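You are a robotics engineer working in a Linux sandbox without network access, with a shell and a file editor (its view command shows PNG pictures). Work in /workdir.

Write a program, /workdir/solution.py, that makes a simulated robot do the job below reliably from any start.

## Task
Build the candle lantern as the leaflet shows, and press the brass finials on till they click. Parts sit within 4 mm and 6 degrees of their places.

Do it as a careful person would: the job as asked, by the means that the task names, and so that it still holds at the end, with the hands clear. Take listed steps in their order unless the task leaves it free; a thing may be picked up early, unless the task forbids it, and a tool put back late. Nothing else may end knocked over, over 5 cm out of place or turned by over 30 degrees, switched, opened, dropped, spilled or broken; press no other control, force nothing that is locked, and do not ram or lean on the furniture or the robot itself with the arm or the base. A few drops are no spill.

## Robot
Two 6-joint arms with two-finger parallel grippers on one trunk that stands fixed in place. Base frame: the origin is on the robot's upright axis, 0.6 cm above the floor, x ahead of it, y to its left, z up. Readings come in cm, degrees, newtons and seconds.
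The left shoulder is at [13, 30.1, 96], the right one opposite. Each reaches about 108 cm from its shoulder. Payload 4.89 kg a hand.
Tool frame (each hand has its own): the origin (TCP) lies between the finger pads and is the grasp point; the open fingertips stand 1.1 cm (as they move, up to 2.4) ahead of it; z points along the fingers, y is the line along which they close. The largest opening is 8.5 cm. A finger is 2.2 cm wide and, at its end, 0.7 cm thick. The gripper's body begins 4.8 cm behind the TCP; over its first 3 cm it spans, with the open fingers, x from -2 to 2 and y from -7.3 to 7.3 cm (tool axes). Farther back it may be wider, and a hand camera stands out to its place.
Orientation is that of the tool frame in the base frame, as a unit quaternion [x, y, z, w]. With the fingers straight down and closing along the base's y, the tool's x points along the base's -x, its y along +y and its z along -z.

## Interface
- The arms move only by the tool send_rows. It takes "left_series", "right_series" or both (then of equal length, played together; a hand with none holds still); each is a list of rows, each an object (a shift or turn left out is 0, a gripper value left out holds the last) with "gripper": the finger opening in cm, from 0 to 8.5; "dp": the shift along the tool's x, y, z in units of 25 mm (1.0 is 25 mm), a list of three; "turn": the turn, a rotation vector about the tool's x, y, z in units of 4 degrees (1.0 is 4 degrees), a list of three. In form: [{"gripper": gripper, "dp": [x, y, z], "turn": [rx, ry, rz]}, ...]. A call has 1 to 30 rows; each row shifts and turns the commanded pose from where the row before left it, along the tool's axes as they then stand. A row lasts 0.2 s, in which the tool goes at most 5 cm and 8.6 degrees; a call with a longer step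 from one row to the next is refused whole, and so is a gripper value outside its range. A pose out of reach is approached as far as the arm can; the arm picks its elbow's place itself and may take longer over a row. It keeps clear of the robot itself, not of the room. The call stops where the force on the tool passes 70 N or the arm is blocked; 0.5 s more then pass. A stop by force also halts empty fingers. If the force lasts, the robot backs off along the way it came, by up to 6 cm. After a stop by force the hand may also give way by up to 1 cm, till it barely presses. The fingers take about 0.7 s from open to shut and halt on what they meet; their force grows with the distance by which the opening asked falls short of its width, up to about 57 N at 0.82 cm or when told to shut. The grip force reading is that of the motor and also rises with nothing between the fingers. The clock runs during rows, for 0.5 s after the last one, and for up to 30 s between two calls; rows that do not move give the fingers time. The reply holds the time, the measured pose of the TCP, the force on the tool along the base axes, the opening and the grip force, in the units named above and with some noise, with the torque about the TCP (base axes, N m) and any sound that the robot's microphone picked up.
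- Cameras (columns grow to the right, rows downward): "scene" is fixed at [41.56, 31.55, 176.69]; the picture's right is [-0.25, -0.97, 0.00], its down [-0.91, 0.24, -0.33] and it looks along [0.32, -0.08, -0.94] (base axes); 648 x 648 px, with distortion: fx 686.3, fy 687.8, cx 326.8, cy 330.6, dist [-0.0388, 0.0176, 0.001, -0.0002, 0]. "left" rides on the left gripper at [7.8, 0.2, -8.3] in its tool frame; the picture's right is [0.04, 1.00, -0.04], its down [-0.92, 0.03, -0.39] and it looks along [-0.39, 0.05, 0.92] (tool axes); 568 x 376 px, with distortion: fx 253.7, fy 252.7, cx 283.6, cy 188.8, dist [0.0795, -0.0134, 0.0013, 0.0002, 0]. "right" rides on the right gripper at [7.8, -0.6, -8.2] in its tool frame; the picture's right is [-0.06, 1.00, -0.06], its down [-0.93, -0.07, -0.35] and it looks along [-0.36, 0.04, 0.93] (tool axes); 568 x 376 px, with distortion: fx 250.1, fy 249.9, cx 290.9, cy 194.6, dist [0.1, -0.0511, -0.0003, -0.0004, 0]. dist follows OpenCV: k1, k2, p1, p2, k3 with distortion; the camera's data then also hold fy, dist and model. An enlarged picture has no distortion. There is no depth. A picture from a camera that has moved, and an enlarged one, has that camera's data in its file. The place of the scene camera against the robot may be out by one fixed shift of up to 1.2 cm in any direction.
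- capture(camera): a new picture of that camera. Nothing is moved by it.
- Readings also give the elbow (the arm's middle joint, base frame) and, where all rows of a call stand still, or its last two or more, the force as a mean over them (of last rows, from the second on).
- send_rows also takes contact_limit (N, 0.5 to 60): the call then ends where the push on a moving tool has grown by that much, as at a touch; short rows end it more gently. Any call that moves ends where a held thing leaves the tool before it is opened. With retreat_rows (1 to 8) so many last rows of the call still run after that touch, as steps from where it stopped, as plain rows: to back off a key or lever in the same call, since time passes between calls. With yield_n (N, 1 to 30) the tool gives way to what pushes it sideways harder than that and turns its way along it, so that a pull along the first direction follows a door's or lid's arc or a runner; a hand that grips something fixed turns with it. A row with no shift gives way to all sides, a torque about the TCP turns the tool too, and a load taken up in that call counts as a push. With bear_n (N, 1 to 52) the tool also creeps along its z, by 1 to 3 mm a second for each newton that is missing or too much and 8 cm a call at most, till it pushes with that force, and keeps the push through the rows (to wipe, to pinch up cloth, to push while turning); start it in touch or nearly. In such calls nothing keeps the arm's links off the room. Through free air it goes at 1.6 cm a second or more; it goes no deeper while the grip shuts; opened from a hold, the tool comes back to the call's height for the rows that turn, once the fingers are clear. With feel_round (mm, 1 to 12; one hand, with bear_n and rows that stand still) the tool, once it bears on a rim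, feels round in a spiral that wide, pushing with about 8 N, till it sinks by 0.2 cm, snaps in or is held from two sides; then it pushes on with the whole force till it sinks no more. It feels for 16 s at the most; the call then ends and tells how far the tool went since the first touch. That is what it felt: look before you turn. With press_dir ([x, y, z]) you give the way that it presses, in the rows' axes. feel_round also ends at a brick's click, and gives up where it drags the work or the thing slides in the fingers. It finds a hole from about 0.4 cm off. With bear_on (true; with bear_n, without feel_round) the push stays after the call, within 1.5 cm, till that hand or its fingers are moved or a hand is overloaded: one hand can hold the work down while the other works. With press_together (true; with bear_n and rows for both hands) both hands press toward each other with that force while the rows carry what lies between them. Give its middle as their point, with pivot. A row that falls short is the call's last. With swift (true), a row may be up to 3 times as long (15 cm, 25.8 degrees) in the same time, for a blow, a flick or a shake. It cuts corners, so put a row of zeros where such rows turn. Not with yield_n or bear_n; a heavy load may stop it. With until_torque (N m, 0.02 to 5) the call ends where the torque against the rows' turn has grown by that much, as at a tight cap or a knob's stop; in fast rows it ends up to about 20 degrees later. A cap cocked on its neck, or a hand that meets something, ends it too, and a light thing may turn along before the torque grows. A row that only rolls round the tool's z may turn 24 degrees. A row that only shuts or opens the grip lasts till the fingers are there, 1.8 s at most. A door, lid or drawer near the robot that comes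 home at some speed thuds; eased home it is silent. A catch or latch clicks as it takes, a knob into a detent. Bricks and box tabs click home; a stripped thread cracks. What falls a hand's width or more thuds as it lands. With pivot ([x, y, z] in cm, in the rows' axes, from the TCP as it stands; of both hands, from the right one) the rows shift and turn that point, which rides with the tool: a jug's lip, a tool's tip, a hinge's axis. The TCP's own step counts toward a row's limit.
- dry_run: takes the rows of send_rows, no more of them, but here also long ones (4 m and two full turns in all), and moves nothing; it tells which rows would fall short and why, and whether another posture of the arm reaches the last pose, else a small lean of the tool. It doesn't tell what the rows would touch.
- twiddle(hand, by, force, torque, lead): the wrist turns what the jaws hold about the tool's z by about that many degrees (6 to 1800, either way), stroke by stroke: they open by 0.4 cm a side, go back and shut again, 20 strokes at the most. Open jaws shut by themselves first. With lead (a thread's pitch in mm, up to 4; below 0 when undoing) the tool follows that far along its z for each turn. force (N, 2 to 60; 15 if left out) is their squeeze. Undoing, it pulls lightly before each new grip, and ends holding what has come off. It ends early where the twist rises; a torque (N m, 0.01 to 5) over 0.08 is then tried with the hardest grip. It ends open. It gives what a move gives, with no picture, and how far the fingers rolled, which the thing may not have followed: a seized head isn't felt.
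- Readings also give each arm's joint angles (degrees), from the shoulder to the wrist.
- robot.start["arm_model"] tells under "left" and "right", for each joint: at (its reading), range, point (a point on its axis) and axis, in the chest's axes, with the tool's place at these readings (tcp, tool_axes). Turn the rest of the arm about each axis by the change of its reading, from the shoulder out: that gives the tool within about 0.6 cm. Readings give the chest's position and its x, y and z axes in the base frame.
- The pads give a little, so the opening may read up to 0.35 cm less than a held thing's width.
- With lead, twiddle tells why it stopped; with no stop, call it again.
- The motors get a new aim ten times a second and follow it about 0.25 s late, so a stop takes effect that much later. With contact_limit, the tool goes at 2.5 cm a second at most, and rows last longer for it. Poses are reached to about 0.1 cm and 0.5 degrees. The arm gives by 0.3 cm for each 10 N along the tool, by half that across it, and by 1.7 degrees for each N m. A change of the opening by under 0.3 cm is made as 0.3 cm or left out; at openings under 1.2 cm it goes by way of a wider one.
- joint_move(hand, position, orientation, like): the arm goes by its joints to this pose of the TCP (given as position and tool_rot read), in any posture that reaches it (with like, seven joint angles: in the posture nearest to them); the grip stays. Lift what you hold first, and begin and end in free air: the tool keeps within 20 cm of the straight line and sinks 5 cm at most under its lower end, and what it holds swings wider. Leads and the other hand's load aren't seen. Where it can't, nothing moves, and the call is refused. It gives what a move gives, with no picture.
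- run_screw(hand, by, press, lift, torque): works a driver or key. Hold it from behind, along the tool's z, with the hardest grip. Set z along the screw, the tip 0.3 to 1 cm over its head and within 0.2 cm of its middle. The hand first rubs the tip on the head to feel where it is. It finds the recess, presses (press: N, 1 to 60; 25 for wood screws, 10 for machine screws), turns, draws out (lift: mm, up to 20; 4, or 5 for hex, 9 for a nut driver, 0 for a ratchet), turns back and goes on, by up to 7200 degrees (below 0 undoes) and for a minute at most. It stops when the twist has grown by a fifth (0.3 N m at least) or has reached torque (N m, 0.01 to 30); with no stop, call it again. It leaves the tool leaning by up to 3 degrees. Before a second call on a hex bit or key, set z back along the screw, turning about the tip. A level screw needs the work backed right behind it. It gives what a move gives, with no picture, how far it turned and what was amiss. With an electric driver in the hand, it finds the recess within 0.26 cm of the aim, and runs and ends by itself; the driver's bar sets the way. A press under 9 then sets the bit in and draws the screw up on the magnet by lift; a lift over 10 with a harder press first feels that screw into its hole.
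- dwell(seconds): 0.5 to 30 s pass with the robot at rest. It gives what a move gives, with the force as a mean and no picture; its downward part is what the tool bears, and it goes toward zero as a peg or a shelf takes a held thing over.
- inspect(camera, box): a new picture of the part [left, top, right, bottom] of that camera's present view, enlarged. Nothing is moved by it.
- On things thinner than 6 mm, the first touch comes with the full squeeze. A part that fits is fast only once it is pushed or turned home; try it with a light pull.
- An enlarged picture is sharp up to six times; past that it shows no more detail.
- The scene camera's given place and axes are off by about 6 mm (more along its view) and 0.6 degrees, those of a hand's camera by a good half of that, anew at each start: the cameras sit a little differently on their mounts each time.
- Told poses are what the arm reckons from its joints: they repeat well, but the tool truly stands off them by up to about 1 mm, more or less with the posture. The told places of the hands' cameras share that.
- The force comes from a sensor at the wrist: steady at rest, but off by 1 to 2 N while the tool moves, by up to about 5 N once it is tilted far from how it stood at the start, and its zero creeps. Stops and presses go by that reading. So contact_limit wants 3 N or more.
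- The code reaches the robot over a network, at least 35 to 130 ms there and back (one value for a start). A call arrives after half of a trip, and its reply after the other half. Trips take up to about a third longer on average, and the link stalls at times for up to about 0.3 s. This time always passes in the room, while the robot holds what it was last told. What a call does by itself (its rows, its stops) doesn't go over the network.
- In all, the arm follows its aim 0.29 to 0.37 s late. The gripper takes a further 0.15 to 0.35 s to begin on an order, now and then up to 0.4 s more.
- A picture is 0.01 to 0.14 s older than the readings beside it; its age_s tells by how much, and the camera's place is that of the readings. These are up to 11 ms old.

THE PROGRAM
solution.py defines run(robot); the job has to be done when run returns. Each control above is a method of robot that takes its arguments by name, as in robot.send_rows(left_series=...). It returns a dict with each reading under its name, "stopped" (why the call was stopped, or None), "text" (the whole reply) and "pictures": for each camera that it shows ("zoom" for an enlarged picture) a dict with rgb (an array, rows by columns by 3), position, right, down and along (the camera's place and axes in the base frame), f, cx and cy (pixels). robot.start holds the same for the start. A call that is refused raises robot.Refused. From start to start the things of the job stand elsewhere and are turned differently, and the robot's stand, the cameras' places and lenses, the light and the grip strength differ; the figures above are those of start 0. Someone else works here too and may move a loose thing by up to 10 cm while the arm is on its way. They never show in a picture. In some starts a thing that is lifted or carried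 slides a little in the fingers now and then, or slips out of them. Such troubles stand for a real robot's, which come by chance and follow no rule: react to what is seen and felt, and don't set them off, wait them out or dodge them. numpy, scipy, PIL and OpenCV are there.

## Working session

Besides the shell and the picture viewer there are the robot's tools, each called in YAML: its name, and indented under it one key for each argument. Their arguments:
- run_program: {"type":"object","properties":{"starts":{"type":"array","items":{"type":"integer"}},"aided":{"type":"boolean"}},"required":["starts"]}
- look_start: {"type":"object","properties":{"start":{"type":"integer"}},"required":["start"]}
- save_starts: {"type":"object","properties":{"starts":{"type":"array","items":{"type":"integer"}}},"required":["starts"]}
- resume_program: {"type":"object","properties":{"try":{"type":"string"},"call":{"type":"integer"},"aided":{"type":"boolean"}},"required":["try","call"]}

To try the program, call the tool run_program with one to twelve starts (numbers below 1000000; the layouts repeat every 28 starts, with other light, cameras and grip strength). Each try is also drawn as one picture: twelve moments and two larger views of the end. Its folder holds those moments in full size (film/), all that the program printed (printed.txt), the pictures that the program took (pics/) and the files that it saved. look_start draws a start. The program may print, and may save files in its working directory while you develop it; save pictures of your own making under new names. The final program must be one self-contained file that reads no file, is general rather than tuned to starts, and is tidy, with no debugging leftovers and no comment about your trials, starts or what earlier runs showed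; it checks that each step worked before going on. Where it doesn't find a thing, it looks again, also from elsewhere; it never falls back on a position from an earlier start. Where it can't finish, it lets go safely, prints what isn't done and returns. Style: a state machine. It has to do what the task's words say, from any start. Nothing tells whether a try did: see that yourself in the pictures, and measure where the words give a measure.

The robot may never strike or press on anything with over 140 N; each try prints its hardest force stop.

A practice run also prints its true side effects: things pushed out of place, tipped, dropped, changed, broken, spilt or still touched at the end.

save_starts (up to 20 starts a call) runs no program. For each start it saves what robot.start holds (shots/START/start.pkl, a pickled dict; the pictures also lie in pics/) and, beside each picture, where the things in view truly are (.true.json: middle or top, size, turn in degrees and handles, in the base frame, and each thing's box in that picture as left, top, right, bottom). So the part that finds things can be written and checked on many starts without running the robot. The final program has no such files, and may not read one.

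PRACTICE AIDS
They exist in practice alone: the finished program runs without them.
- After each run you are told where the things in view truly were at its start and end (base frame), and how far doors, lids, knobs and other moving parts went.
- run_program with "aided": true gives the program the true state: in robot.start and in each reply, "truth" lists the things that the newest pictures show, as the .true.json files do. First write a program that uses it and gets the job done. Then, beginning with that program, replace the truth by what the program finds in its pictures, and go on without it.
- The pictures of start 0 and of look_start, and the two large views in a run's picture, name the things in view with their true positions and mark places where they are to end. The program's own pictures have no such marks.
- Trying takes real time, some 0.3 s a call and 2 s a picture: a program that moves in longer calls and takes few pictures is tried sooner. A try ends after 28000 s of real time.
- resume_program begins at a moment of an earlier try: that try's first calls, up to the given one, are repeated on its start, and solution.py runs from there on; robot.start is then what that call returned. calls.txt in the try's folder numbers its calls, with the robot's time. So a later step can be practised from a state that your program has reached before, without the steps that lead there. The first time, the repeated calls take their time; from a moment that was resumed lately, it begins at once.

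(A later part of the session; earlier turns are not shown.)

```bash
cd /workdir && cat src/80_steps.py src/90_job.py
```

```text
# ---------------------------------------------------------------- looking at the work

SURVEY_POINTS = ((-3, 28), (-8, 14), (-10, 0), (-8, -14), (-3, -28))
SEARCHES = ((0.25, 0.15), (0.5, 0.25, 0.15), (1.2, 0.5, 0.2), (2.5, 1.2, 0.5, 0.2))
ANYHOW = Rest(0, (0, 10), (0, 16))
PLACE_TOLERANCE = (0.35, 5.0)


def look_around(cell, attempt):
    """Views of the whole mat from the hands and the scene camera; every attempt looks from other sides."""
    views, left, right = [], *cell.arms.values()
    spread = 1 + 0.3 * (attempt % 3 == 2)
    points = [apply(cell.mat, (x, y * spread, 0)) for x, y in SURVEY_POINTS]
    direction = EZ + 0.5 * (attempt > 0) * rot(EZ, 100 * attempt) @ EX
    for arm, order in ((left, points), (right, points[::-1])):
        for point in order:
            if min(left, right, key=lambda a: np.linalg.norm(point - a.kin.origin)) is arm:
                T = cell.vantage(arm, point, 36 * spread, direction)
                if T is not None:
                    cell.take_up(arm, [T])
                    cell.travel(arm, T, 8.5)
                    views.append(cell.look(arm.name))
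        cell.park(arm)
    return views + [cell.look("scene", cell.patch((-26, 20), (y - 22, y + 22), 0), 0) for y in (-32, 0, 32)]


def lantern_play(cell, shift=0.4, turn=2.0):
    return Play(cell.built, (shift, shift, 0.05), (0, 0, turn), cell.base.T)


def lantern_support(cell, views, scenery):
    scores = np.array([edge_support(thing, views, scenery) for thing in cell.built])
    return scores[:, 0] @ scores[:, 1] / (scores[:, 1].sum() + 10)


def put_lantern(cell, T):
    change = T @ inv(cell.base.T)
    for thing in cell.built:
        thing.T = change @ thing.T


def find_lantern(cell, views):
    """Finds what has been built so far, also if it has been moved."""
    before = cell.base.T
    fit(list(itertools.product(cell.built, views)), [lantern_play(cell)], cell.things(), (0.6, 0.25))
    if lantern_support(cell, views, cell.things()) > 0.6:
        return
    put_lantern(cell, before)
    found = Survey(cell, views, cell.fixtures + [t for t in cell.loose if t.kind == "top"]).complete(["base"])
    if not found:
        raise Setback("the lantern is not where it was")
    turn = wrap(heading(found[0].T[:3, 0]) - heading(before[:3, 0]), 90)
    put_lantern(cell, pose(np.r_[found[0].T[:2, 3], before[2, 3]], rot(EZ, turn) @ before[:3, :3]))


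def take_stock(cell, kinds, attempt):
    """Finds the lantern, the loose parts of these kinds, and what stands around them."""
    views = look_around(cell, attempt)
    find_lantern(cell, views)
    survey = Survey(cell, views, cell.things())
    for part in cell.loose:
        survey.settle(part)
    kept = [part for part in cell.loose if survey.confirms(part)]
    wanted = collections.Counter(kinds + ["rack"]) - collections.Counter(t.kind for t in kept + cell.fixtures)
    found = survey.complete(list(wanted.elements()))
    if not cell.fields:
        survey.adjust(kept + found, cell.onlookers)
        cell.corrections["scene"] = inv(views[-1].told) @ views[-1].T
        cell.ground = [slab(cell, (-27, 70), (-120, 120), (-40, -MAT_THICKNESS)),
                       slab(cell, *measure_mat(survey), (-2, 0))]
    cell.fields = map_surroundings(survey)
    cell.fixtures += [t for t in found if t.kind == "rack"]
    cell.loose = kept + [t for t in found if t.kind != "rack"]
    LOG.say('stock', len(kept), [(t.kind, apply(inv(cell.mat), t.middle).round(1).tolist(), t.dbg) for t in found], REJ); REJ.clear()  #DEV
    for candle in found:
        if candle.kind == "candle":
            find_wick(cell, candle)


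def find_wick(cell, candle):
    """Turns the candle's pose end for end if the wick is not at its upper end."""
    height, axis = cell.kit.candle_height, candle.T[:3, 2]
    ends = [candle.T, candle.T @ pose(height * EZ, rot(EY, 180))]
    arm = min(cell.arms.values(), key=lambda a: np.linalg.norm(candle.middle - a.kin.origin))
    shown, hidden = ends if axis @ (unit(arm.kin.origin - candle.middle) + 2 * EZ) > 0 else ends[::-1]
    face = apply(shown, np.vstack([circle(r, height) for r in np.arange(0.05, 1.0, 0.05)]))
    view = cell.look("scene", face, 3)
    if angle_between(view.T[:3, 3] - face[0], shown[:3, 2]) > 55 or view.hidden(face, cell.things(candle)).any():
        T = cell.vantage(arm, face[0], 30, shown[:3, 2] + 0.7 * EZ)
        if T is None:
            raise Setback("the candle's ends cannot be looked at")
        cell.take_up(arm, [T])
        cell.travel(arm, T, 8.5)
        view = cell.look(arm.name, face, 3)
    grey = cv2.GaussianBlur(view.rgb.mean(2, dtype=np.float32), (0, 0), 1)
    specks = 1 - grey / (cv2.morphologyEx(grey, cv2.MORPH_CLOSE, np.ones((15, 15))) + 1)
    LOG.say('wick', view.camera, np.percentile(sample(specks, view.project(face)[None]), (50, 90, 99, 100)))  #DEV
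    candle.T = shown if sample(specks, view.project(face)[None]).max() > 0.09 else hidden


def without_spin(part, before):
    """A round part's pose, turned about its own axis no more than the pose before."""
    if part.kind not in ROUND:
        return part.T
    return pose(part.T[:3, 3], turn_onto(before[:3, 2], part.T[:3, 2]) @ before[:3, :3])


def refit(part, play, views, scenery, searches):
    """Fits a part where it is expected; wider searches follow while the fit is not good. Returns its support."""
    expected, best, pose_of_best = part.T, -1.0, None
    for reaches in searches:
        part.T = expected
        fit([(part, view) for view in views], [play()], scenery, reaches)
        support, count = edge_support(part, views, scenery)
        support *= count / (count + 6)
        LOG.say('  refit', part.kind, reaches[0], *[edge_support(part, [v], scenery) for v in views], sixD(inv(expected) @ without_spin(part, expected)))  #DEV
        if support > best + 0.04:
            best, pose_of_best = support, without_spin(part, expected)
        if best > 0.78:
            break
    part.T = pose_of_best
    return best


def sight_part(cell, arm, part):
    """Measures a loose part with the camera of the hand that is about to pick it."""
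    view = cell.look(arm.name, outline([part]), 1.5)
    if refit(part, lambda: resting_play(part), [view], cell.things(), SEARCHES[:3]) < 0.5:
        raise Setback(f"the {NAMES[part.kind]} is not where it was")


def sight_lantern(cell, arm, extra, lantern):
    """Views from both hands of the lantern (if given) and one more thing; all is placed as this hand sees it."""
    marks = Thing(pads(round(arm.width, 2)), arm.at)
    views = [cell.look(hand.name, outline([extra, marks] + lantern), 1.5) for hand in (arm, cell.other(arm))]
    for view in views:
        view.screens = [Thing(t.solid, t.T, fuzz=-0.03) for t in view.screens]
    plays = [Play(views[1:], 0.2, 0.03)] + ([lantern_play(cell)] if lantern else [])
    scenery = cell.things() + [extra]
    for reaches in SEARCHES[1:]:
        fit(list(itertools.product(lantern or [marks], views)), plays, scenery, reaches)
        LOG.say('  lantern', *[float(lantern_support(cell, [v], scenery)) for v in views], 'pads', *[edge_support(marks, [v], scenery) for v in views], *[(p.used * p.sigma)[[0, 1, 2, 5]] * (1, 1, 1, 57) for p in plays])  #DEV
        if not lantern or lantern_support(cell, views, scenery) > 0.6:
            return views
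    raise Setback("the lantern is not where it was")


def sight_load(cell, arm, load, at_lantern):
    """Measures how a part sits in the fingers."""
    held = load.at(arm.at @ load.T)
    views = sight_lantern(cell, arm, held, cell.built if at_lantern else [])
    contact = arm.at @ pose((fingertip(arm.width) - 0.7) * EZ)
    turn = (3 if load.kind in ROUND + ("top",) else 0.7, 6, 1.5)
    if refit(held, lambda: Play([held], (0.4, 0.08, 0.4), turn, contact), views, cell.things(), SEARCHES) < 0.5:
        raise Setback(f"the {NAMES[load.kind]} is not seen in the fingers")
    load.T = inv(arm.at) @ held.T


def sight_seated(cell, arm, step):
    """The part of a step as it is seen on the lantern, and how far it is off its place."""
    part = Thing(cell.kit.solids[step.kind], cell.base.T @ step.seat, step.kind, rest=ANYHOW)
    views = sight_lantern(cell, arm, part, cell.built)
    part.T = seat = cell.base.T @ step.seat
    if refit(part, lambda: Play([part], (0.12, 0.12, 0.6), 2), views, cell.things(), SEARCHES[:3]) < 0.5:
        raise Setback(f"the {NAMES[step.kind]} is not seen in its place")
    return part, gap(seat, part.T)


# ---------------------------------------------------------------- handling the parts

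TOUCH = 6.0  # N


def creep(arm, T, step=0.45, limit=TOUCH):
    """Goes straight to T, slowly and only as far as the first touch. Returns the distance that is left."""
    arm.follow(line(arm.aim, T, step, 3), contact_limit=limit)
    return gap(arm.at, T)[0]


def glide(arm, T, step=1.2):
    stopped = arm.follow(line(arm.aim, T, step, 4))
    if stopped:
        raise Setback(stopped)


def standoff(T, grip):
    return T @ pose(-grip.back * EZ)


def close_on(arm, T, grip, part):
    """Goes in from the standoff and shuts the fingers on a part."""
    glide(arm, standoff(T, grip))
    if creep(arm, T) > 0.25:
        glide(arm, standoff(T, grip))
        raise Setback(f"the fingers touched something on their way to the {NAMES[part.kind]}")
    opening = arm.opening
    if abs(arm.grip(grip.width - 0.55 if part.kind == "candle" else max(grip.width - 0.9, 0)) + 0.08 - grip.width) > 0.3:
        arm.grip(opening)
        glide(arm, standoff(T, grip))
        raise Setback(f"the fingers did not close on the {NAMES[part.kind]}")


def let_go(arm, grip, opening):
    arm.grip(opening)
    glide(arm, arm.kin.nearest(standoff(arm.aim, grip)), 1.0)


def press_pose(cell, finial):
    """An arm and a tool pose in which the shut fingertips just touch a finial's crown, as upright as can be."""
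    crown, options = apply(finial.T, cell.kit.finial_height * EZ), []
    for arm in cell.arms.values():
        outward = heading(crown - arm.kin.origin)
        for lean, side, roll in itertools.product(range(0, 41, 5), (0, -25, 25), (0, 90, -90, 180)):
            R = tool_down(outward + side + roll, lean, outward + side)
            edge = -unit(R[2] * (1, 1, 0)) * (PAD_HALF - 0.3, PAD_THICK - 0.3, 0) * min(lean / 10, 1)
            T = pose(crown - R @ (edge + fingertip(0) * EZ), R)
            strain = arm.kin.strain(np.array([T, shifted(T, 2.5 * EZ)])).max()
            options.append((strain + lean + 0.1 * gap(arm.at, T)[0], arm, T))
    for cost, arm, T in sorted(options, key=lambda option: option[0]):
        if cost < np.inf and cell.room(arm, shifted(T, -0.5 * EZ), 0, cell.things(but=finial)) > 0.3:
            return arm, T
    raise Setback("no hand can press this finial")


def press(arm, T):
    """Pushes down from a little above T with a growing force. Returns whether a click was heard."""
    heard = False
    arm.follow([arm.aim] * 2)
    zero, way = arm.force, unit(-EZ - T[2, 2] * T[:3, 2])
    creep(arm, shifted(T, -1.0 * EZ), 0.3)
    for _ in range(12):
        arm.follow(line(arm.aim, shifted(arm.aim, 0.25 * way), 0.15) + [shifted(arm.aim, 0.25 * way)] * 2)
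        LOG.say('press', arm.force - zero, arm.at[:3, 3] - T[:3, 3], arm.reply['text'][-200:] if 'click' in arm.reply['text'] else '')  #DEV
        heard |= "click" in arm.reply["text"]
        if (arm.force - zero)[2] > 48:
            break
    glide(arm, shifted(T, 2.5 * EZ))
    return heard


# ---------------------------------------------------------------- the job

class State(enum.Enum):
    """Each state is carried out by the method of Job with its name, which returns the next state."""
    CALIBRATE = enum.auto()
    READ_LEAFLET = enum.auto()
    SURVEY = enum.auto()
    PREPARE = enum.auto()
    PLAN = enum.auto()
    PICK = enum.auto()
    SLIDE = enum.auto()
    CARRY = enum.auto()
    PUT = enum.auto()
    CHECK = enum.auto()
    PRESS = enum.auto()
    RECOVER = enum.auto()
    FINISH = enum.auto()
    END = enum.auto()


class Job:
    """The state machine that builds the lantern."""

    PATIENCE = 3  # setbacks in a row

    def __init__(self, robot):
        self.cell = Cell(robot)
        self.todo = None       # the steps that are left
        self.done = []
        self.pick_hold = self.put_hold = None
        self.step = None       # the step that the present move completes, if it does
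        self.load = None       # the part in the fingers, in the tool's frame
        self.set_aside = []
        self.setbacks = 0

    def run(self):
        state = State.CALIBRATE
        while state is not State.END:
            LOG.say(state.name, 'cpu', round(time.process_time()))  #DEV
            try:
                state = getattr(self, state.name.lower())()
            except Setback as setback:
                print(f"{state.name.lower()}: {setback}")
                LOG.say('SETBACK', setback); print('  at call', LOG.n)  #DEV
                self.setbacks += 1
                if isinstance(setback, Dropped):
                    self.load = None
                if state is State.FINISH:
                    break
                state = State.RECOVER if self.setbacks <= self.PATIENCE else State.FINISH

    @property
    def arm(self):
        return self.put_hold.arm

    def calibrate(self):
        cell = self.cell
        first_sight(cell)
        arm = calibrate(cell)
        cell.park(arm)
        cell.onlookers = ("scene", cell.other(arm).name)
        for camera in cell.onlookers:
            if not calibrate_onlooker(cell, camera):
                raise Setback(f"the {camera} camera does not show the base")
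        return State.READ_LEAFLET

    def read_leaflet(self):
        cell = self.cell
        views = [cell.look("scene", cell.patch((9, 30), (-24, 24), 24), 0)] + [cell.look(hand) for hand in HANDS]
        leaflet = find_leaflet(cell, views)
        tiers = leaflet and (read_tiers(leaflet, views[:1]) or read_tiers(leaflet, views))
        if not tiers:
            raise Setback("the leaflet could not be read")
        cell.fixtures = [leaflet]
        self.todo = leaflet_steps(cell.kit, tiers)
        return State.SURVEY

    def survey(self):
        take_stock(self.cell, [step.kind for step in self.todo], self.setbacks)
        return State.PREPARE

    def prepare(self):
        """Before the first post goes in: draws the base within reach, and clears the parts that it would hem in."""
        cell = self.cell
        if self.done:
            return State.PLAN
        place, in_way = base_place(cell, self.todo)
        for part in itertools.chain(in_way, hemmed_in(cell, place, self.todo)):
            if self.set_aside.count(part) < 3 and self.begin(move_aside(cell, part)):
                self.set_aside.append(part)
                return State.PICK
        if place is not cell.base.T and not in_way:
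            if self.begin(Planner(cell, "base", [spot_of(cell.base)], [Spot(place, 0.0)]).first_move()):
                return State.PICK
        return State.PLAN

    def begin(self, move, step=None, goal=None):
        if move is not None:
            self.pick_hold, self.put_hold = move[0], move[-1]
            self.step = step if self.put_hold.spot is goal else None
            LOG.say('move', self.arm.name, self.step and self.step.kind, *[(angle_between(h.T[:3, 2], -EZ), h.opening - h.grip.width) for h in move], *[self.arm.kin.joints(h.T).round() for h in move], sixD(move[0].grip.T))  #DEV
        return move is not None

    def plan(self):
        """Plans the next move toward the leaflet's next step; if a part is in the way, it is set aside first."""
        cell, whim = self.cell, 8.0 * self.setbacks
        if not self.todo:
            return State.FINISH
        kind = self.todo[0].kind
        parts = [part for part in cell.loose if part.kind == kind]
        if not parts:
            raise Setback(f"no {NAMES[kind]} is to be seen")
        for step in [step for step in self.todo if step.kind == kind][:2]:
            goal = seat_of(cell.base.T, step)
            if self.begin(Planner(cell, kind, [spot_of(p) for p in parts], [goal], whim=whim).first_move(), step, goal):
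                return State.PICK

        def nearness(other):
            return min(np.linalg.norm(other.middle - part.middle) for part in parts)

        for other in sorted(cell.loose, key=nearness):
            if 0 < nearness(other) < 11 and other not in self.set_aside and self.begin(move_aside(cell, other, whim)):
                self.set_aside.append(other)
                return State.PICK
        raise Setback(f"there is no way to bring a {NAMES[kind]} to its place")

    def pick(self):
        cell, (arm, spot, grip, T, opening) = self.cell, self.pick_hold
        part, before = spot.part, spot.part.T
        cell.take_up(arm, [T, self.put_hold.T])
        cell.travel(arm, standoff(T, grip), opening)
        sight_part(cell, arm, part)
        T = part.T @ inv(before) @ T
        if max(np.divide(gap(T, self.pick_hold.T), (0.3, 4))) > 1:
            return State.PREPARE
        close_on(arm, T, grip, part)
        if part is cell.base:
            return State.SLIDE
        cell.loose.remove(part)
        self.load = part
        part.T = inv(arm.at) @ T @ inv(grip.T)
        glide(arm, shifted(T, spot.lead * EZ), 0.8)
        return State.CARRY

    def slide(self):
        """Draws the bare base over the mat."""
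        arm, grip, start = self.arm, self.put_hold.grip, self.arm.at
        try:
            creep(arm, shifted(self.put_hold.T, (arm.aim[2, 3] - self.put_hold.T[2, 3]) * EZ), limit=2 * TOUCH)
        finally:
            put_lantern(self.cell, arm.at @ inv(start) @ self.cell.base.T)
            let_go(arm, grip, self.put_hold.opening)
        sight_part(self.cell, arm, self.cell.base)
        return State.PLAN

    def target(self):
        """The tool pose that puts the load, as it sits in the fingers, at its spot."""
        _, spot, grip, T, _ = self.put_hold
        now = seat_of(self.cell.base.T, self.step).T if self.step else spot.T
        return now @ inv(spot.T) @ T @ inv(grip.T) @ inv(self.load.T)

    def carry(self):
        """Brings the load over its spot and measures it there."""
        cell, arm, lead = self.cell, self.arm, self.put_hold.spot.lead
        for _ in range(3):
            before = self.target()
            cell.travel(arm, arm.kin.nearest(shifted(before, (lead + 2) * EZ)), load=self.load)
            sight_load(cell, arm, self.load, self.step is not None)
            if max(np.divide(gap(before, self.target()), (0.6, 5))) < 1:
                return State.PUT
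        raise Setback(f"the {NAMES[self.load.kind]} keeps sliding in the fingers")

    def put(self):
        """Lowers the load into its place, or onto the mat, and lets go."""
        cell, (arm, spot, grip, _, opening), part = self.cell, self.put_hold, self.load
        T = self.target()
        entry = shifted(T, spot.lead * EZ)
        glide(arm, entry)
        if creep(arm, shifted(T, -0.05 * EZ)) > 0.4 and self.step:
            creep(arm, shifted(T, -0.05 * EZ), 0.3, 2.5 * TOUCH)
        LOG.say('put', arm.at[:3, 3] - T[:3, 3], gap(arm.at, T))  #DEV
        if arm.at[2, 3] - T[2, 3] > 0.55:
            glide(arm, entry)
            raise Setback(f"the {NAMES[part.kind]} did not go in")
        part.T, self.load = arm.at @ part.T, None
        let_go(arm, grip, opening)
        if self.step:
            return State.CHECK
        part.T, part.rest = self.put_hold.T @ inv(grip.T), UPRIGHT
        cell.loose.append(part)
        return State.PREPARE

    def check(self):
        """Looks whether the part sits in its place."""
        part, off = sight_seated(self.cell, self.arm, self.step)
        if part.kind == "finial":
            self.cell.built.append(part)
            return State.PRESS
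        if max(np.divide(off, PLACE_TOLERANCE)) > 1:
            raise Setback(f"the {NAMES[part.kind]} is {off[0]:.1f} cm and {off[1]:.0f} degrees off its place")
        return self.complete(part)

    def complete(self, part):
        part.T = self.cell.base.T @ self.step.seat
        self.cell.built.append(part)
        self.done.append(self.step)
        self.todo = [step for step in self.todo if step is not self.step]
        self.setbacks = 0
        return State.PLAN

    def press(self):
        cell = self.cell
        try:
            arm, T = press_pose(cell, cell.built[-1])
            LOG.say('presser', arm.name, angle_between(T[:3, 2], -EZ), arm.kin.joints(T).round())  #DEV
            cell.take_up(arm, [T])
            cell.travel(arm, shifted(T, 1.2 * EZ), 0)
            heard = press(arm, T)
        finally:
            cell.built.pop()
        part, off = sight_seated(cell, arm, self.step)
        print('finial', heard, np.round(off, 2))  #DEV
        return self.complete(part)

    def recover(self):
        if self.todo is None:
            return State.CALIBRATE
        if self.load is not None:
            return State.CARRY
        return State.SURVEY

    def finish(self):
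        for arm in sorted(self.cell.arms.values(), key=lambda a: gap(a.at, self.cell.mat)[0]):
            self.cell.park(arm)
        print('left', [step.kind for step in self.todo], 'time', LOG.t, 'calls', LOG.n, 'cpu', round(time.process_time()))  #DEV
        return State.END


def run(robot):
    job = Job(robot)  #DEV
    try: return job.run()  #DEV
    except Exception: return traceback.print_exc(file=sys.stdout)  #DEV
    finally: LOG.save(job.cell)  #DEV
    Job(robot).run()
```

```bash
cd /workdir && cat src/40_cell.py src/50_setup.py
```

```text
# ---------------------------------------------------------------- the workplace: looking and moving in it

@functools.cache
def link(length, radius, overhang):
    return Solid([(rod(-overhang * EZ, (length + overhang) * EZ, radius), "")], spacing=5)


@functools.cache
def probes(solid):
    """Points about 0.8 cm apart that stand for a solid in tests of clearance."""
    points = np.vstack([solid.edges[solid.edges[:, 12] > 0, :3], solid.skin[:, :3]])
    corners = solid.vertices[np.unique(np.rint(solid.vertices / 0.2), axis=0, return_index=True)[1]]
    return np.vstack([corners, points[np.unique(np.rint(points / 0.8), axis=0, return_index=True)[1]]])


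def clearance(points, radii, things, within=1.5):
    """The least distance between some balls and some things, up to within."""
    least = within
    for thing in things:
        near = np.linalg.norm(points - thing.middle, axis=1) - radii < thing.solid.radius + least
        if near.any():
            size = np.broadcast_to(radii, len(points))[near]
            distances = thing.solid.distance(apply(inv(thing.T), points[near]), size + max(least, 0))
            least = min(least, (distances - size).min())
    return float(least)


class Cell:
    """The robot, its cameras and what is known of the things around it."""

    LINK_RADII = (6.5, 6.5, 5.0, 5.5, 5.5)

    def __init__(self, robot):
        self.robot = robot
        self.arms = {name: Arm(robot, name) for name in HANDS}
        self.lenses = robot.start["pictures"]
        self.mounts = {name: inv(arm.at) @ camera_pose(self.lenses[name]) for name, arm in self.arms.items()}
        self.corrections = {name: np.eye(4) for name in self.lenses}
        self.mat_tints = {}
        self.onlookers = ()    # the cameras that were calibrated from afar
        self.random = np.random.default_rng(0)
        self.kit = Kit()
        self.mat = None        # frame on the mat, under the base as first found; x points to the leaflet
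        self.ground = []       # the desk and the mat
        self.fields = []       # distances to the holders and to the clutter on the desk
        self.fixtures = []     # the leaflet and the posts' rack
        self.built = []        # the base and the parts that are in it
        self.loose = []        # the parts still to go in

    @property
    def base(self):
        return self.built[0]

    @property
    def table(self):
        return self.mat[2, 3]

    def things(self, but=None):
        return [t for t in self.fixtures + self.built + self.loose if t is not but]

    def other(self, arm):
        return self.arms["left" if arm.name == "right" else "right"]

    # -- the robot's own body

    def body(self, arm):
        """The arm and its hand as they stand."""
        things = [Thing(fingers(round(min(arm.width, 8.5), 1)), arm.at, fuzz=0.08),
                  Thing(link(14, 4.6, 0), arm.at @ pose(-24.5 * EZ)),
                  Thing(link(3, 2.6, 0), arm.at @ self.mounts[arm.name] @ pose(-4 * EZ))]
        joints = arm.kin.frames(arm.joints)[1]
        for a, b, radius in zip(joints, joints[1:], self.LINK_RADII):
            things.append(Thing(link(round(np.linalg.norm(b - a)), radius, 6), pose(a, turn_onto(EZ, b - a))))
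        return things

    def balls(self, arm, T):
        """Balls that cover the arm and the hand camera, from the gripper's body back."""
        points = [apply(T, [-13.5 * EZ, -17 * EZ, -20.5 * EZ, -26 * EZ, (5, 0, -11.3),
                            apply(self.mounts[arm.name], -1.5 * EZ)])]
        radii = [4.4, 4.6, 5.0, 5.5, 1.5, 2.7]
        joints = arm.kin.frames(arm.kin.joints(T))[1]
        for a, b, radius in zip(joints, joints[1:], self.LINK_RADII):
            points.append(np.linspace(a, b, math.ceil(np.linalg.norm(b - a) / 5) + 1))
            radii += [radius] * len(points[-1])
        return np.vstack(points), np.array(radii)

    def hand_room(self, T, width, things, within=1.5):
        """How far the fingers stay clear of the things and the fields at tool pose T."""
        hand = Thing(fingers(round(width, 1)), T)
        least = self.part_room(hand, things, within)
        near = [apply(t.T, probes(t.solid)) for t in things
                if t.kind in self.kit.solids and np.linalg.norm(t.middle - T[:3, 3]) < t.solid.radius + 9]
        return clearance(np.vstack(near), 0.0, [hand], least) if near else least

    def part_room(self, part, things, within=1.5):
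        points = apply(part.T, probes(part.solid))
        return min([clearance(points, 0.0, things, within)] + [f.distance(points).min() for f in self.fields])

    def arm_room(self, arm, T, things, within=1.5):
        """How far the arm and its camera stay clear of the things, the ground and the fields at tool pose T."""
        if not arm.kin.allows(arm.kin.joints(T)):
            return -np.inf
        centres, radii = self.balls(arm, T)
        return min([clearance(centres, radii + 0.3, things + self.ground, within)]
                   + [(f.distance(centres) - radii).min() for f in self.fields])

    def room(self, arm, T, width, things, load=None, within=1.5):
        """How far the arm, its fingers and its load (a thing in the tool frame) stay clear at tool pose T."""
        least = self.arm_room(arm, T, things, within)
        if least > -np.inf:
            least = self.hand_room(T, width, things + self.ground, least)
            if load is not None:
                least = self.part_room(load.at(T @ load.T), things + self.ground, least)
        return least

    def bulk(self, arm, T):
        """The arm with its tool at T, somewhat thicker than it is."""
        joints = np.vstack([arm.kin.frames(arm.kin.joints(T))[1], T[:3, 3]])
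        return [Thing(link(round(np.linalg.norm(b - a)), radius + 3, 8), pose(a, turn_onto(EZ, b - a)))
                for a, b, radius in zip(joints, joints[1:], self.LINK_RADII + (8.0,))]

    def obstacles(self, arm):
        return self.things() + self.bulk(self.other(arm), self.other(arm).at)

    # -- moving

    def route(self, arm, A, B, width, things, load=None):
        """The rows of a free way from A to B: up, across and down. None if there is none."""
        def free(path, least):
            return all(self.room(arm, T, width, things, load, max(least, 0) + 0.1) >= least for T in path)

        tight = [min(self.room(arm, T, width, things, load) - 0.12, 0.2) for T in (A, B)]
        low, high = sorted((A[2, 3], B[2, 3]))
        heights = [max(low, self.table + 13)] + [max(high, self.table + 13) + rise for rise in (0, 3, 6, 10, 14, 19)]
        for (spare, pull), height in itertools.product(((2, 0), (2, 10), (1, 0), (1, 12), (1, 25)), heights):
            up, down = (arm.climb(T, max(height - T[2, 3], 0)) for T in (A, B))
            if not free([up[-1], down[-1]], spare):
                continue
            across = arm.swing(up[-1], down[-1], pull)
            if (free(across[2::4], spare) and free(thinned([up[-1]] + across, 2.2), spare)
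                    and free(up[1:], tight[0]) and free(down[1:], tight[1])):
                legs = (thinned(up, 2.5)[:len(up) - 1], across, thinned(down[::-1], 2.5)[:len(down) - 1])
                return [T for leg in legs for T in leg + leg[-1:]]
        return None

    def travel(self, arm, T, opening=None, load=None):
        """Takes the hand to pose T through free air; the fingers go to the opening once they are clear."""
        path = self.route(arm, arm.aim, T, min(arm.width, 8.5 if opening is None else opening), self.obstacles(arm), load)
        if path is None:
            raise Setback(f"the {arm.name} hand has no free way")
        stopped = arm.follow(path, opening, int(np.argmax([min(T[2, 3], self.table + 22) for T in path])))
        arm.aim = arm.at.copy()
        if stopped:
            raise Setback(stopped)

    def vantage(self, arm, target, distance, direction=EZ, near=None):
        """A free tool pose whose camera sees the target from that far, as nearly as it can from that direction."""
        mount, options = self.mounts[arm.name], []
        outward = heading(target - arm.kin.origin)
        near = arm.joints if near is None else near
        for lean, side, roll in itertools.product((0, 12, 24, 36, 48), (0, -40, 40, -80, 80), range(-120, 121, 30)):
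            R = tool_down(outward + roll, lean, outward + side)
            T = pose(target - R @ apply(mount, distance * EZ), R)
            q = arm.kin.joints(T)
            if arm.kin.allows(q, 6, 24) and (lean or not side):
                options.append((angle_between(-R @ mount[:3, 2], direction) + 0.06 * abs(q - near)[3:].sum(), T))
        for _, T in sorted(options, key=lambda option: option[0]):
            if self.room(arm, T, 8.5, self.things(), within=2.5) >= 2.5:
                return T
        return None

    def watch_poses(self, arm):
        """Where an idle hand can wait: before the desk's edge and to its own side, with the lantern in view."""
        mount, target = self.mounts[arm.name], self.mat[:3, 3] + 8 * EZ
        for distance, aside in itertools.product((54, 64, 76, 90), (42, 32, 52)):
            toward = heading(self.mat[:3, 0]) - arm.kin.side * aside
            R = tool_down(toward, 55 + distance / 8 - angle_between(mount[:3, 2], EZ), toward)
            T = pose(target - R @ apply(mount, distance * EZ), R)
            if arm.kin.strain(T) < np.inf:
                yield T

    def park(self, arm, work=()):
        """Has a hand wait where it is out of the way of the other, which is going to the poses of its work."""
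        other = self.other(arm)
        swept = [self.balls(other, T) for W in [other.at, *work]
                 for T in other.climb(W, max(self.table + 30 - W[2, 3], 0))[::4]]
        centres, radii = (np.concatenate(part) for part in zip(*swept))
        places = [T for T in self.watch_poses(arm) if clearance(centres, radii, self.bulk(arm, T), 3) >= 3]
        if not places:
            raise Setback(f"the {arm.name} hand has no place to wait")
        if all(gap(arm.at, T)[0] > 3 for T in places[:6]):
            self.travel(arm, places[0], 8.5)

    def take_up(self, arm, work=()):
        """Makes this the working arm."""
        self.park(self.other(arm), work)

    # -- looking

    def look(self, camera, points=None, margin=1.0):
        """An enlarged picture that holds the points with a margin, or all that the camera sees."""
        lens = self.lenses[camera]
        full = np.array(lens["rgb"].shape[1::-1], float)
        low, high = np.zeros(2), full
        if points is not None:
            T = self.arms[camera].at @ self.mounts[camera] if camera in self.arms else camera_pose(lens)
            p = apply(inv(T @ self.corrections[camera]), points)
            depth = np.maximum(p[:, 2:], 1.0)
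            xy = np.vstack([(p[:, :2] - margin) / depth, (p[:, :2] + margin) / depth]).clip(-1.2, 1.2)
            pixels = (xy * lens["f"] + (lens["cx"], lens["cy"])).clip(0, full)
            size = full * np.clip((np.ptp(pixels, axis=0) / full).max(), 1 / 6, 1)
            low = ((pixels.min(0) + pixels.max(0) - size) / 2).clip(0, full - size)
            high = low + size
        reply = self.robot.inspect(camera=camera, box=np.rint([*low, *high]).astype(int).tolist())
        view = View(reply["pictures"]["zoom"], camera, self.corrections[camera], self.mat_tints.get(camera))
        for arm in self.arms.values():
            view.screens += self.body(arm)[:1 if arm.name == camera else None]
        LOG.view(self, view)  #DEV
        return view

    def patch(self, x, y, height=8.0):
        """The corners of a space above the mat."""
        return apply(self.mat, block(x, y, (0, height)))


def outline(things):
    return np.vstack([apply(t.T, t.solid.vertices) for t in things])


# ---------------------------------------------------------------- finding the base, calibrating the cameras

DESK_HEIGHT = 77.0  # only where the search for the base begins; the cameras measure the true height


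def ring_candidates(view, height):
    """Places at this height where a bright ring lies on a darker ground, the likeliest first."""
    step, corner = 0.2, np.array([45.0, -45.0])
    grid = np.mgrid[0:375, 0:700].transpose(1, 2, 0) * step + corner
    pixels = view.project(np.dstack([grid, np.full(grid.shape[:2], height)]))
    green = np.log(sample(cv2.GaussianBlur(view.rgb[..., 1].astype(np.float32), (0, 0), 0.6), pixels) + 10)
    bright = cv2.dilate(green, np.ones((3, 3)))

    def at(image, radius, angle):
        return np.roll(image, np.rint(-radius / step * np.array([math.cos(angle), math.sin(angle)])).astype(int), (0, 1))

    score = sum((at(bright, 2.65, a) - np.maximum(at(bright, 1.7, a), at(bright, 3.6, a))).clip(-0.3, 0.3)
                for a in np.arange(24) * math.pi / 12)
    score = cv2.GaussianBlur(score, (0, 0), 1)
    peaks = np.argwhere((score == ndimage.maximum_filter(score, 15)) & (score > 1.5))
    peaks = sorted(peaks, key=lambda peak: -score[tuple(peak)])[:3]
    return [np.r_[grid[tuple(peak)], height] for peak in peaks]


def find_base(view, kit, height):
    """The bare base in a view, by its brass ring and its sockets; its upper face is near the given height."""
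    grey = view.rgb.mean(2, dtype=np.float32)
    sockets = np.vstack([square(0.4, 0, a * kit.pitch, b * kit.pitch) for a, b in QUADRANTS])
    for ring in ring_candidates(view, height + kit.ring_height):
        poses = [pose(ring - kit.ring_height * EZ, rot(EZ, yaw)) for yaw in range(-45, 45, 2)]
        dark = sample(grey, view.project(np.array([apply(T, sockets) for T in poses])), 255).mean(1)
        base = Thing(kit.solids["base"], poses[dark.argmin()], "base", rest=UPRIGHT)
        if fit_by_sight(base, view):
            return base
    return None


def fit_by_sight(base, view):
    """Fits the base to one view, with most play along the line of sight."""
    sight = base.T[:3, 3] - view.T[:3, 3]
    frame = pose(base.T[:3, 3], turn_onto(EZ, sight))
    play = Play([base], (1, 1, 0.06 * np.linalg.norm(sight)), 2.5, frame)
    fit([(base, view)], [play], [], (1.2, 0.5, 0.2))
    support, count = edge_support(base, [view], [])
    return support > 0.7 and count > 100


def sight_pads(cell, arm):
    """Corrects the place of a hand's camera by its picture of the finger pads."""
    marks = Thing(pads(arm.width), arm.at)
    view = cell.look(arm.name, outline([marks]))
    view.screens = []
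    fit([(marks, view)], [Play([view], 0.5, 0.1)], [], (1.2, 0.5, 0.2))
    if edge_support(marks, [view], [])[0] < 0.45:
        return []
    cell.corrections[arm.name] = inv(view.told) @ view.T
    return [(marks, view)]


def slab(cell, x, y, z):
    return Thing(Solid([(block(x, y, z), "")], spacing=20), cell.mat)


def set_base(cell, base):
    """Takes the base as standing level there, and the mat's frame from it."""
    base.T = pose(base.T[:3, 3], rot(EZ, heading(base.T[:3, 0])))
    cell.built = [base]
    cell.mat = shifted(base.T, -cell.kit.base_height * EZ)
    cell.ground = [slab(cell, (-27, 70), (-120, 120), (-40, 0))]


def first_sight(cell):
    """Finds the base roughly; if the scene camera does not show it, the hands draw back and look too."""
    for attempt in range(3):
        for camera in ("scene",) + HANDS:
            view = cell.look(camera)
            base = find_base(view, cell.kit, DESK_HEIGHT + cell.kit.base_height)
            if base is not None:
                sight = base.T[:3, 3] - view.T[:3, 3]
                base.T = shifted(base.T, sight * (DESK_HEIGHT + cell.kit.base_height - base.T[2, 3]) / sight[2])
                return set_base(cell, base)
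        for arm in cell.arms.values():
            side = arm.kin.side
            T = pose((45 + 8 * attempt, 15 + side * (42 - 10 * attempt), 112), tool_down(-25 * side, 25, -25 * side))
            arm.follow(arm.swing(arm.aim, T) + [T])
    raise Setback("the lantern's base was not found")


def learn_tint(cell, view):
    """Notes the colour in which this camera shows the mat around the base."""
    points = apply(cell.mat, np.array([(x, y, 0) for x in np.arange(-13, 7, 0.5) for y in np.arange(-13, 13, 0.5)]))
    points = points[view.shows(view.project(points)) & ~view.hidden(points, [Thing(cell.base.solid, cell.base.T, fuzz=1)])]
    tint = tints(sample(cv2.blur(view.rgb, (3, 3)), view.project(points)[None])[0])
    alike = abs(tint[:, None, :2] - tint[:, :2]).max(2) < 0.02
    tint = tint[alike[alike.sum(1).argmax()]]
    cell.mat_tints[view.camera] = np.r_[np.median(tint[:, :2], 0), np.percentile(tint[:, 2], 75)].astype(np.float32)


def calibrate(cell):
    """Measures the base's place, the parts' scale and the true places of all three cameras."""
    arm = min(cell.arms.values(), key=lambda a: np.linalg.norm(cell.mat[:3, 3] - a.kin.origin) - 5 * a.kin.side)
    cell.take_up(arm)
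    pairs, views, poses = [], [], []
    for direction in ((-0.3, 0, 1), (-0.4, -0.6, 1), (-0.2, 0.6, 1), (-0.9, 0, 1), (-0.6, 0.3, 1)):
        T = cell.vantage(arm, cell.base.T[:3, 3], 32, cell.mat[:3, :3] @ direction)
        if T is None:
            continue
        cell.travel(arm, shifted(T, max(cell.table + 19 - T[2, 3], 0) * EZ), 8.5)
        pairs += sight_pads(cell, arm)
        view = cell.look(arm.name, outline(cell.built), 2 if views else 5)
        base = find_base(view, cell.kit, cell.base.T[2, 3])
        if base is not None:
            views.append(view)
            poses.append(inv(view.T) @ base.T)
            set_base(cell, base)
        if len(views) >= 3 and pairs:
            break
    else:
        raise Setback("the hand camera did not show the base and the fingers")
    every = views + [view for _, view in pairs]
    for view in every:
        view.T = view.told @ cell.corrections[arm.name]
    rows = np.vstack([np.column_stack([np.eye(3), -v.T[:3, :3] @ T[:3, 3]]) for v, T in zip(views, poses)])
    *place, scale = np.linalg.lstsq(rows, np.concatenate([v.T[:3, 3] for v in views]), rcond=None)[0]
    base = cell.base.at(pose(place, cell.base.T[:3, :3]))
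    for reach in (0.5, 0.25, 0.15, 0.15):
        base.solid = Kit(scale).solids["base"]
        growth = Growth(base, 0.02)
        plays = [Play([base], 0.5, (0, 0, 1)), Play(every, 0.3, 0.5), growth]
        fit(pairs + [(base, view) for view in views], plays, [], (reach,))
        scale *= growth.factor
    cell.kit = Kit(scale)
    base.solid = cell.kit.solids["base"]
    if min(edge_support(base, [view], [])[0] for view in views) < 0.7:
        raise Setback("the views of the base do not agree")
    cell.corrections[arm.name] = inv(views[0].told) @ views[0].T
    set_base(cell, base)
    learn_tint(cell, views[0])
    return arm


def calibrate_onlooker(cell, camera):
    """Corrects another camera's place by its picture of the measured base."""
    pairs = sight_pads(cell, cell.arms[camera]) if camera in cell.arms else []
    view = cell.look(camera, outline([cell.base]), 3)
    every = [view] + [v for _, v in pairs]
    play = Play(every, 0.1, 0.7, pairs[0][0].T) if pairs else Play(every, 1.0, 0.7)
    fit([(cell.base, view)], [play], [], (3.5, 1.2, 0.4))
    fit(pairs + [(cell.base, view)], [play], [], (0.25, 0.15))
    support, count = edge_support(cell.base, [view], [])
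    if support < 0.6 or count < 80:
        return False
    cell.corrections[camera] = inv(view.told) @ view.T
    learn_tint(cell, view)
    return True
```

```bash
cd /workdir && cat src/70_plan.py
```

```text
# ---------------------------------------------------------------- the leaflet's steps, and how parts can be held

# A part's place in the base's frame; how far above it the part enters; how far above it the fingers let go.
Step = collections.namedtuple("Step", "kind seat lead short")
Grip = collections.namedtuple("Grip", "T width back cost")


def leaflet_steps(kit, tiers):
    """The steps in the leaflet's order; within each, the far places come first."""
    corners = [np.array([a, b, 0]) * kit.pitch for a, b in QUADRANTS]
    steps = [Step("post", pose(corner), kit.tenon_length, 0) for corner in corners]
    steps.append(Step("candle", pose(), kit.ring_height, 0))
    for (tier, colour), yaw in itertools.product(enumerate(tiers), (90, 0, 180, 270)):
        seat = pose(R=rot(EZ, yaw)) @ pose((0, -kit.pitch, (2 * tier + 1) * kit.slat_rise))
        steps.append(Step(colour, seat, kit.post_height - 2 * tier * kit.slat_rise, 0 if tier else 0.9))
    steps.append(Step("top", pose(kit.post_height * EZ, rot(EZ, 90)), kit.peg_length, 0))
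    return steps + [Step("finial", pose(corner + (kit.post_height + kit.top_thick) * EZ),
                         kit.peg_length - kit.top_thick, 0.3) for corner in corners]


def symmetries(kind):
    """The turns that leave a part as it is."""
    if kind in SLATS:
        return np.array([pose()] + [pose(R=rot(axis, 180)) for axis in (EX, EY, EZ)])
    return np.array([pose(R=rot(EZ, yaw)) for yaw in range(0, 360, dict(base=360, top=180, post=90).get(kind, 15))])


def grip_at(solid, T, width, cost=0.0):
    """The grip with the tool at T in the part's frame; back is how far the tool must draw back to be clear."""
    return Grip(T, width, fingertip(width) - apply(inv(T), solid.vertices)[:, 2].min() + 0.9, cost)


@functools.cache
def grips(kit, kind):
    """The ways to hold a part. The fingers lean about the line along which they close."""
    found = []

    def add(point, lean, depth, width, cost, aside=0.0, frame=np.eye(3)):
        R = frame @ rot(EY, lean) @ tool_down()
        found.append(grip_at(kit.solids[kind], pose(point + R @ (aside, 0, depth - fingertip(width)), R), width, cost))

    def skimming(lean, lowest, edge=PAD_HALF):
        """The depth at which the pads' lowest corner lies so far under the point."""
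        return (lowest - edge * abs(math.sin(math.radians(lean)))) / math.cos(math.radians(lean))

    if kind == "base":
        for lean, yaw in itertools.product((0, -8, 8, -16, 16, 24), range(0, 360, 15)):
            add(kit.ring_height * EZ, lean, skimming(lean, 0.6), 2 * kit.ring_out, 0.3 * abs(lean), frame=rot(EZ, yaw))
    elif kind == "post":
        for lean, depth in itertools.product(range(-130, 131, 10), (1.3, 0.85, 0.3)):
            add((kit.post_height - 1.8) * EZ, lean, depth, 2 * kit.post_half, 0.15 * abs(lean) + 10 * (1.3 - depth))
        for lean, depth in itertools.product((-120, -105, -90, -75, -60, 60, 75, 90, 105, 120), (0.85, 0.5)):
            add(2.5 * EZ, lean, depth, 2 * kit.post_half, 30 - 10 * depth)
    elif kind == "candle":
        for lean, below in itertools.product(range(-130, 131, 10), (2.0, 5.0)):
            if below < 3 or abs(lean) > 55:
                add((kit.candle_height - below) * EZ, lean, 1.0, 2 * kit.candle_radius, 0.15 * abs(lean) + below)
    elif kind == "top":
        for lean, roll in itertools.product(range(-40, 41, 10), range(-30, 31, 10)):
            add(kit.handle_height * EZ, lean, 1.0, 2 * kit.handle_radius, 0.15 * abs(lean) + 0.6 * abs(roll),
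                frame=rot(EX, roll))
    elif kind == "finial":
        head = 0.635 * kit.finial_height * EZ
        for lean in range(-130, 131, 10):
            add(head, lean, 0.75, 2 * kit.head, 0.1 * abs(lean))
            add(head, lean, 0.54, 2 * kit.head, 0.1 * abs(lean) + 5, aside=0.45 * np.sign(lean * (abs(lean) - 90)))
        for depth, aside in ((0.8, 0), (0.54, 0.45), (0.54, -0.45)):
            add(kit.finial_height / 2 * EZ, 0, depth, kit.finial_height, 30, aside, rot(EX, 90))
    else:
        for lean, x, depth in itertools.product(range(-45, 46, 9), range(-2, 3), (1.3, 0.85, 0.5)):
            add(np.array([x, 0, kit.waist]), lean, depth, 2 * kit.slat_thick,
                0.15 * abs(lean) + 1.5 * abs(x) + 20 * (1.3 - depth))
        for lean, x in itertools.product((-18, 0, 18), (-1, 1)):
            add(np.array([x * (kit.slat_half - 0.5), 0, kit.slat_rise]), lean, 0.55, 2 * kit.slat_thick, 26)
        for lean, (x, half) in itertools.product(range(-60, 61, 15), ((0, kit.waist), (kit.slat_half - 0.8, kit.slat_rise))):
            corner = np.sign(lean) * 0.5 * PAD_HALF
            add(np.array([x, 0, 0]), lean, skimming(lean, kit.slat_thick - 0.1, abs(corner)), 2 * half,
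                0.3 * abs(lean), aside=corner, frame=rot(EX, -90))
    return found


# ---------------------------------------------------------------- planning the moves

# A pose of a part; the straight way that it needs above that; the loose part that lies there, if any.
Spot = collections.namedtuple("Spot", "T lead cost part", defaults=(0.0, None))
Hold = collections.namedtuple("Hold", "arm spot grip T opening")

# The ways to set a part down for a new grip: its turn, the range of its headings, the cost.
UPENDED, ON_SIDE = rot(EY, 90), rot(EX, 90)
SLAT_STANDS = ((np.eye(3), 180, 0), (UPENDED, 180, 25), (ON_SIDE, 180, 5))
STANDS = dict(base=(), top=((np.eye(3), 180, 0),), post=((np.eye(3), 90, 25), (ON_SIDE, 360, 10)),
              candle=((np.eye(3), 1, 0), (UPENDED, 360, 25)), finial=((np.eye(3), 1, 0), (UPENDED, 360, 10)),
              teal=SLAT_STANDS, red=SLAT_STANDS)


def spot_of(part):
    """Where a loose part lies. A round one is taken as rolled so that its y is level."""
    R = part.T[:3, :3]
    if part.kind in ROUND:
        R = rot(EZ, heading(R[:, 2])) @ rot(EY, angle_between(R[:, 2], EZ))
    return Spot(pose(part.T[:3, 3], R), dict(base=0.0, post=2.4).get(part.kind, 1.7), 0.0, part)


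def seat_of(base, step):
    return Spot(shifted(base @ step.seat, step.short * EZ), step.lead - step.short + 0.6)


def resting_spots(cell, kind):
    """Poses in which a part can be set down on the bare mat, at a few places far from all else."""
    solid, corners = cell.kit.solids[kind], cell.ground[-1].solid.vertices[:, :2]
    low, high = corners.min(0), corners.max(0)
    grid = np.array([(x, y, 0.9) for x in np.arange(low[0], high[0]) for y in np.arange(low[1], high[1])])
    points = apply(cell.mat, grid)
    room = np.min([t.solid.distance(apply(inv(t.T), points), 12) for t in cell.things()]
                  + [field.distance(points) for field in cell.fields]
                  + [np.minimum(grid[:, :2] - low, high - grid[:, :2]).min(1) + 0.5], axis=0)
    needed = dict(top=8.5, post=6.5, finial=2.5).get(kind, 4.8)
    spots = []
    for _ in range(6):
        best = np.argmax(np.where(room < needed, -np.inf, room.clip(0, needed + 2) - 0.1 * grid[:, 0]))
        if room[best] < needed:
            break
        room[np.linalg.norm(points - points[best], axis=1) < 9] = 0
        for turn, headings, cost in STANDS[kind]:
            for yaw in range(0, headings, 30):
                R = rot(EZ, yaw) @ turn
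                place = np.r_[(points[best] - R @ solid.centre)[:2], cell.table - (solid.vertices @ R[2]).min()]
                spots.append(Spot(pose(place, R), 1.5, cost))
    return spots


class Planner:
    """Finds the cheapest way to bring a part to a goal, setting it down for a new grip where need be.

    costs holds, for each spot, arm, grip and symmetry, what it costs to hold the part there like that.
    At first it only tells of reach; clearance is looked into for the entries that a best way uses.
    """

    REGRIP, UNTESTED, MOST_MOVES = 60.0, 5.0, 4

    def __init__(self, cell, kind, starts, goals, held=None, whim=0.0):
        """Starts are spots; or there are none, and held is the arm and the grip that hold the part now."""
        self.cell, self.kind, self.held = cell, kind, held
        self.arms = list(cell.arms.values())
        self.grips = grips(cell.kit, kind) + ([held[1]] if held else [])
        self.spots = starts + goals + resting_spots(cell, kind)
        self.starts, self.goals = np.arange(len(starts)), len(starts) + np.arange(len(goals))
        self.openings = {}
        self.tools = (np.array([s.T for s in self.spots])[:, None, None] @ symmetries(kind)
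                      @ np.array([g.T for g in self.grips])[:, None])
        spot, grip, turn = np.nonzero((self.tools[..., 2, 2] < 0.05) & (abs(self.tools[..., 2, 1]) < 0.6))
        tools = np.array([self.tools[spot, grip, turn]] * 3)
        tools[1, :, 2, 3] += np.array([s.lead for s in self.spots])[spot]
        tools[2, :, :3, 3] -= np.array([g.back for g in self.grips])[grip, None] * tools[0, :, :3, 2]
        shared = (np.array([g.cost for g in self.grips])[grip] + np.array([s.cost for s in self.spots])[spot]) / 2
        shared += self.UNTESTED + 12 * (1 + tools[0, :, 2, 2]) + 10 * abs(tools[0, :, 2, 1])
        self.costs = np.full((len(self.spots), len(self.arms)) + self.tools.shape[1:3], np.inf)
        for k, arm in enumerate(self.arms):
            self.costs[spot, k, grip, turn] = shared + arm.kin.strain(tools).max(0) + whim * cell.random.random(len(spot))

    def best_way(self):
        """The entries of costs along the cheapest way, from the first pick to the last release; or None."""
        costs = self.costs.min(3).reshape(len(self.spots), -1)
        lying, holding = np.full(len(costs), np.inf), np.full(costs.shape[1], np.inf)
        lying[self.starts] = 0
        if self.held:
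            holding[(self.arms.index(self.held[0]) + 1) * len(self.grips) - 1] = 0
        layers = []
        for move in range(self.MOST_MOVES):
            picks = lying[:, None] + costs
            releases = (picks.min(0) if move or not self.held else holding) + costs
            lying = releases.min(1) + self.REGRIP
            layers.append((picks.argmin(0), releases.argmin(1), lying[self.goals]))
            lying[:self.goals[-1] + 1] = np.inf
        totals = np.array([layer[2] for layer in layers])
        if totals.min() == np.inf:
            return None
        last, goal = np.unravel_index(totals.argmin(), totals.shape)
        way, spot = [], self.goals[goal]
        for picked_at, held_by, _ in layers[last::-1]:
            arm, grip = divmod(held_by[spot], len(self.grips))
            way = [(s, arm, grip, self.costs[s, arm, grip].argmin()) for s in (picked_at[held_by[spot]], spot)] + way
            spot = way[0][0]
        self.total = totals.min()  #DEV
        return way[1:] if self.held else way

    def tightness(self, entry):
        """What the lack of room costs for an entry. Notes the best opening for it."""
        cell, (arm, spot, grip, T, _) = self.cell, self.hold(entry)
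        things = cell.things(but=spot.part)
        corners = apply(T, fingers(round(grip.width, 1)).vertices)
        if clearance(corners, 0.0, cell.ground) < 0.03 or cell.arm_room(arm, T, things, 0.3) < 0.2:
            return np.inf
        room = -np.inf
        for spare in (0.9, 0.55, 0.35):
            if room < min(spare, 0.5):
                free = min(cell.hand_room(T, grip.width + 2 * spare, things, 0.6), spare + 0.05)
                if free > room + 0.03:
                    room, self.openings[entry] = free, grip.width + 2 * spare
        if room < 0.03:
            return np.inf
        part, others = Thing(cell.kit.solids[self.kind], spot.T), [t for t in cell.loose if t is not spot.part]
        for height in np.arange(spot.lead, 0, -1.2):
            above = shifted(T, height * EZ)
            if (cell.arm_room(arm, above, things, 0.3) < 0.2 or cell.hand_room(above, grip.width, things, 0.1) < 0.03
                    or clearance(apply(part.T, probes(part.solid)) + height * EZ, 0.0, others, 0) < -0.18):
                return np.inf
        return 60 * max(0.5 - room, 0)

    def hold(self, entry):
        spot, arm, grip, turn = entry
        return Hold(self.arms[arm], self.spots[spot], self.grips[grip], self.tools[spot, grip, turn],
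                    self.openings.get(entry))

    def reachable(self, entry):
        """Whether the hand can get to an entry from above, both empty and with the part."""
        arm, spot, grip, T, opening = self.hold(entry)
        part = Thing(self.cell.kit.solids[self.kind], spot.T, self.kind)
        things = self.cell.things(but=spot.part)
        aloft = arm.kin.nearest(shifted(T, (self.cell.table + 32 - T[2, 3]) * EZ))
        return (self.cell.route(arm, T @ pose(-grip.back * EZ), aloft, opening, things + [part]) is not None
                and (not spot.lead or self.cell.route(arm, shifted(T, spot.lead * EZ), aloft, grip.width, things,
                                                      part.at(inv(T) @ spot.T)) is not None))

    def first_move(self):
        """The holds for the pick (unless the part is held) and the release of the first move; or None."""
        tested, reached = set(), set()
        while (way := self.best_way()) is not None:
            order = [way[0], way[-1]] + way
            entry = next((e for e in order if e not in tested), None)
            if entry is not None:
                tested.add(entry)
                self.costs[entry] += self.tightness(entry) - self.UNTESTED
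                continue
            entry = next((e for e in order if e not in reached), None)
            if entry is None:
                self.way, self.tested = way, tested  #DEV
                return [self.hold(e) for e in way[:1 if self.held else 2]]
            reached.add(entry)
            if not self.reachable(entry):
                self.costs[entry] = np.inf
        self.tested = tested  #DEV
        return None


def lantern_at(kit, base, steps):
    return [Thing(kit.solids[step.kind], base @ step.seat, step.kind) for step in steps]


def base_place(cell, steps):
    """A pose near the base's own at which all slats are within reach, and the loose parts in the way there."""
    kind = steps[5].kind
    entries = np.array([shifted(s.seat, (s.lead + 1) * EZ) for s in steps if s.kind == kind])
    easy = np.array([g.T for g in grips(cell.kit, kind) if g.T[2, 2] < -0.94 and g.cost < 6])
    tools = (entries[:, None, None] @ symmetries(kind)[[0, 3]] @ easy[:, None]).reshape(len(entries), -1, 4, 4)
    start, points, options = cell.base.T, probes(cell.base.solid), []
    for shift, toward, yaw in itertools.product((0, 1.5, 3, 4.2), range(90, 271, 30), (0, -8, 8, -16, 16, -24, 24)):
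        T = start @ pose(rot(EZ, toward) @ EX * shift, rot(EZ, yaw))
        strain = np.min([arm.kin.strain(T @ tools).min(1) for arm in cell.arms.values()], axis=0).max()
        if strain < np.inf:
            if not shift and not yaw:
                return start, []
            swept = np.vstack([apply(P, points) for P in line(start, T, 1.5, 8)])
            in_way = [part for part in cell.loose if clearance(swept, 0.0, [part]) < 0.4]
            options.append((3 * strain + 1.5 * shift + 0.6 * abs(yaw) + 40 * len(in_way), T, in_way))
    return min(options, key=lambda option: option[0])[1:] if options else (start, [])


def hemmed_in(cell, base, steps):
    """The loose parts that could no longer be picked once the lantern has grown on a base at this pose."""
    ahead = copy.copy(cell)
    for part in cell.loose:
        if np.linalg.norm((part.middle - base[:3, 3])[:2]) < 21:
            turn = [step.kind for step in steps].index(part.kind)
            ahead.built = [cell.base.at(base)] + lantern_at(cell.kit, base, steps[:turn])
            ahead.loose = [other for other in cell.loose if other.kind in [step.kind for step in steps[turn:]]]
            goals = [seat_of(base, step) for step in steps if step.kind == part.kind]
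            if Planner(ahead, part.kind, [spot_of(part)], goals).first_move() is None:
                yield part


def move_aside(cell, part, whim=0.0):
    """The first move that takes a part to a free place well away from the lantern and from where it is."""
    goals = [spot for spot in resting_spots(cell, part.kind)
             if gap(spot.T, cell.base.T)[0] > 16 and gap(spot.T, part.T)[0] > 4]
    return Planner(cell, part.kind, [spot_of(part)], goals, whim=whim).first_move() if goals else None
```

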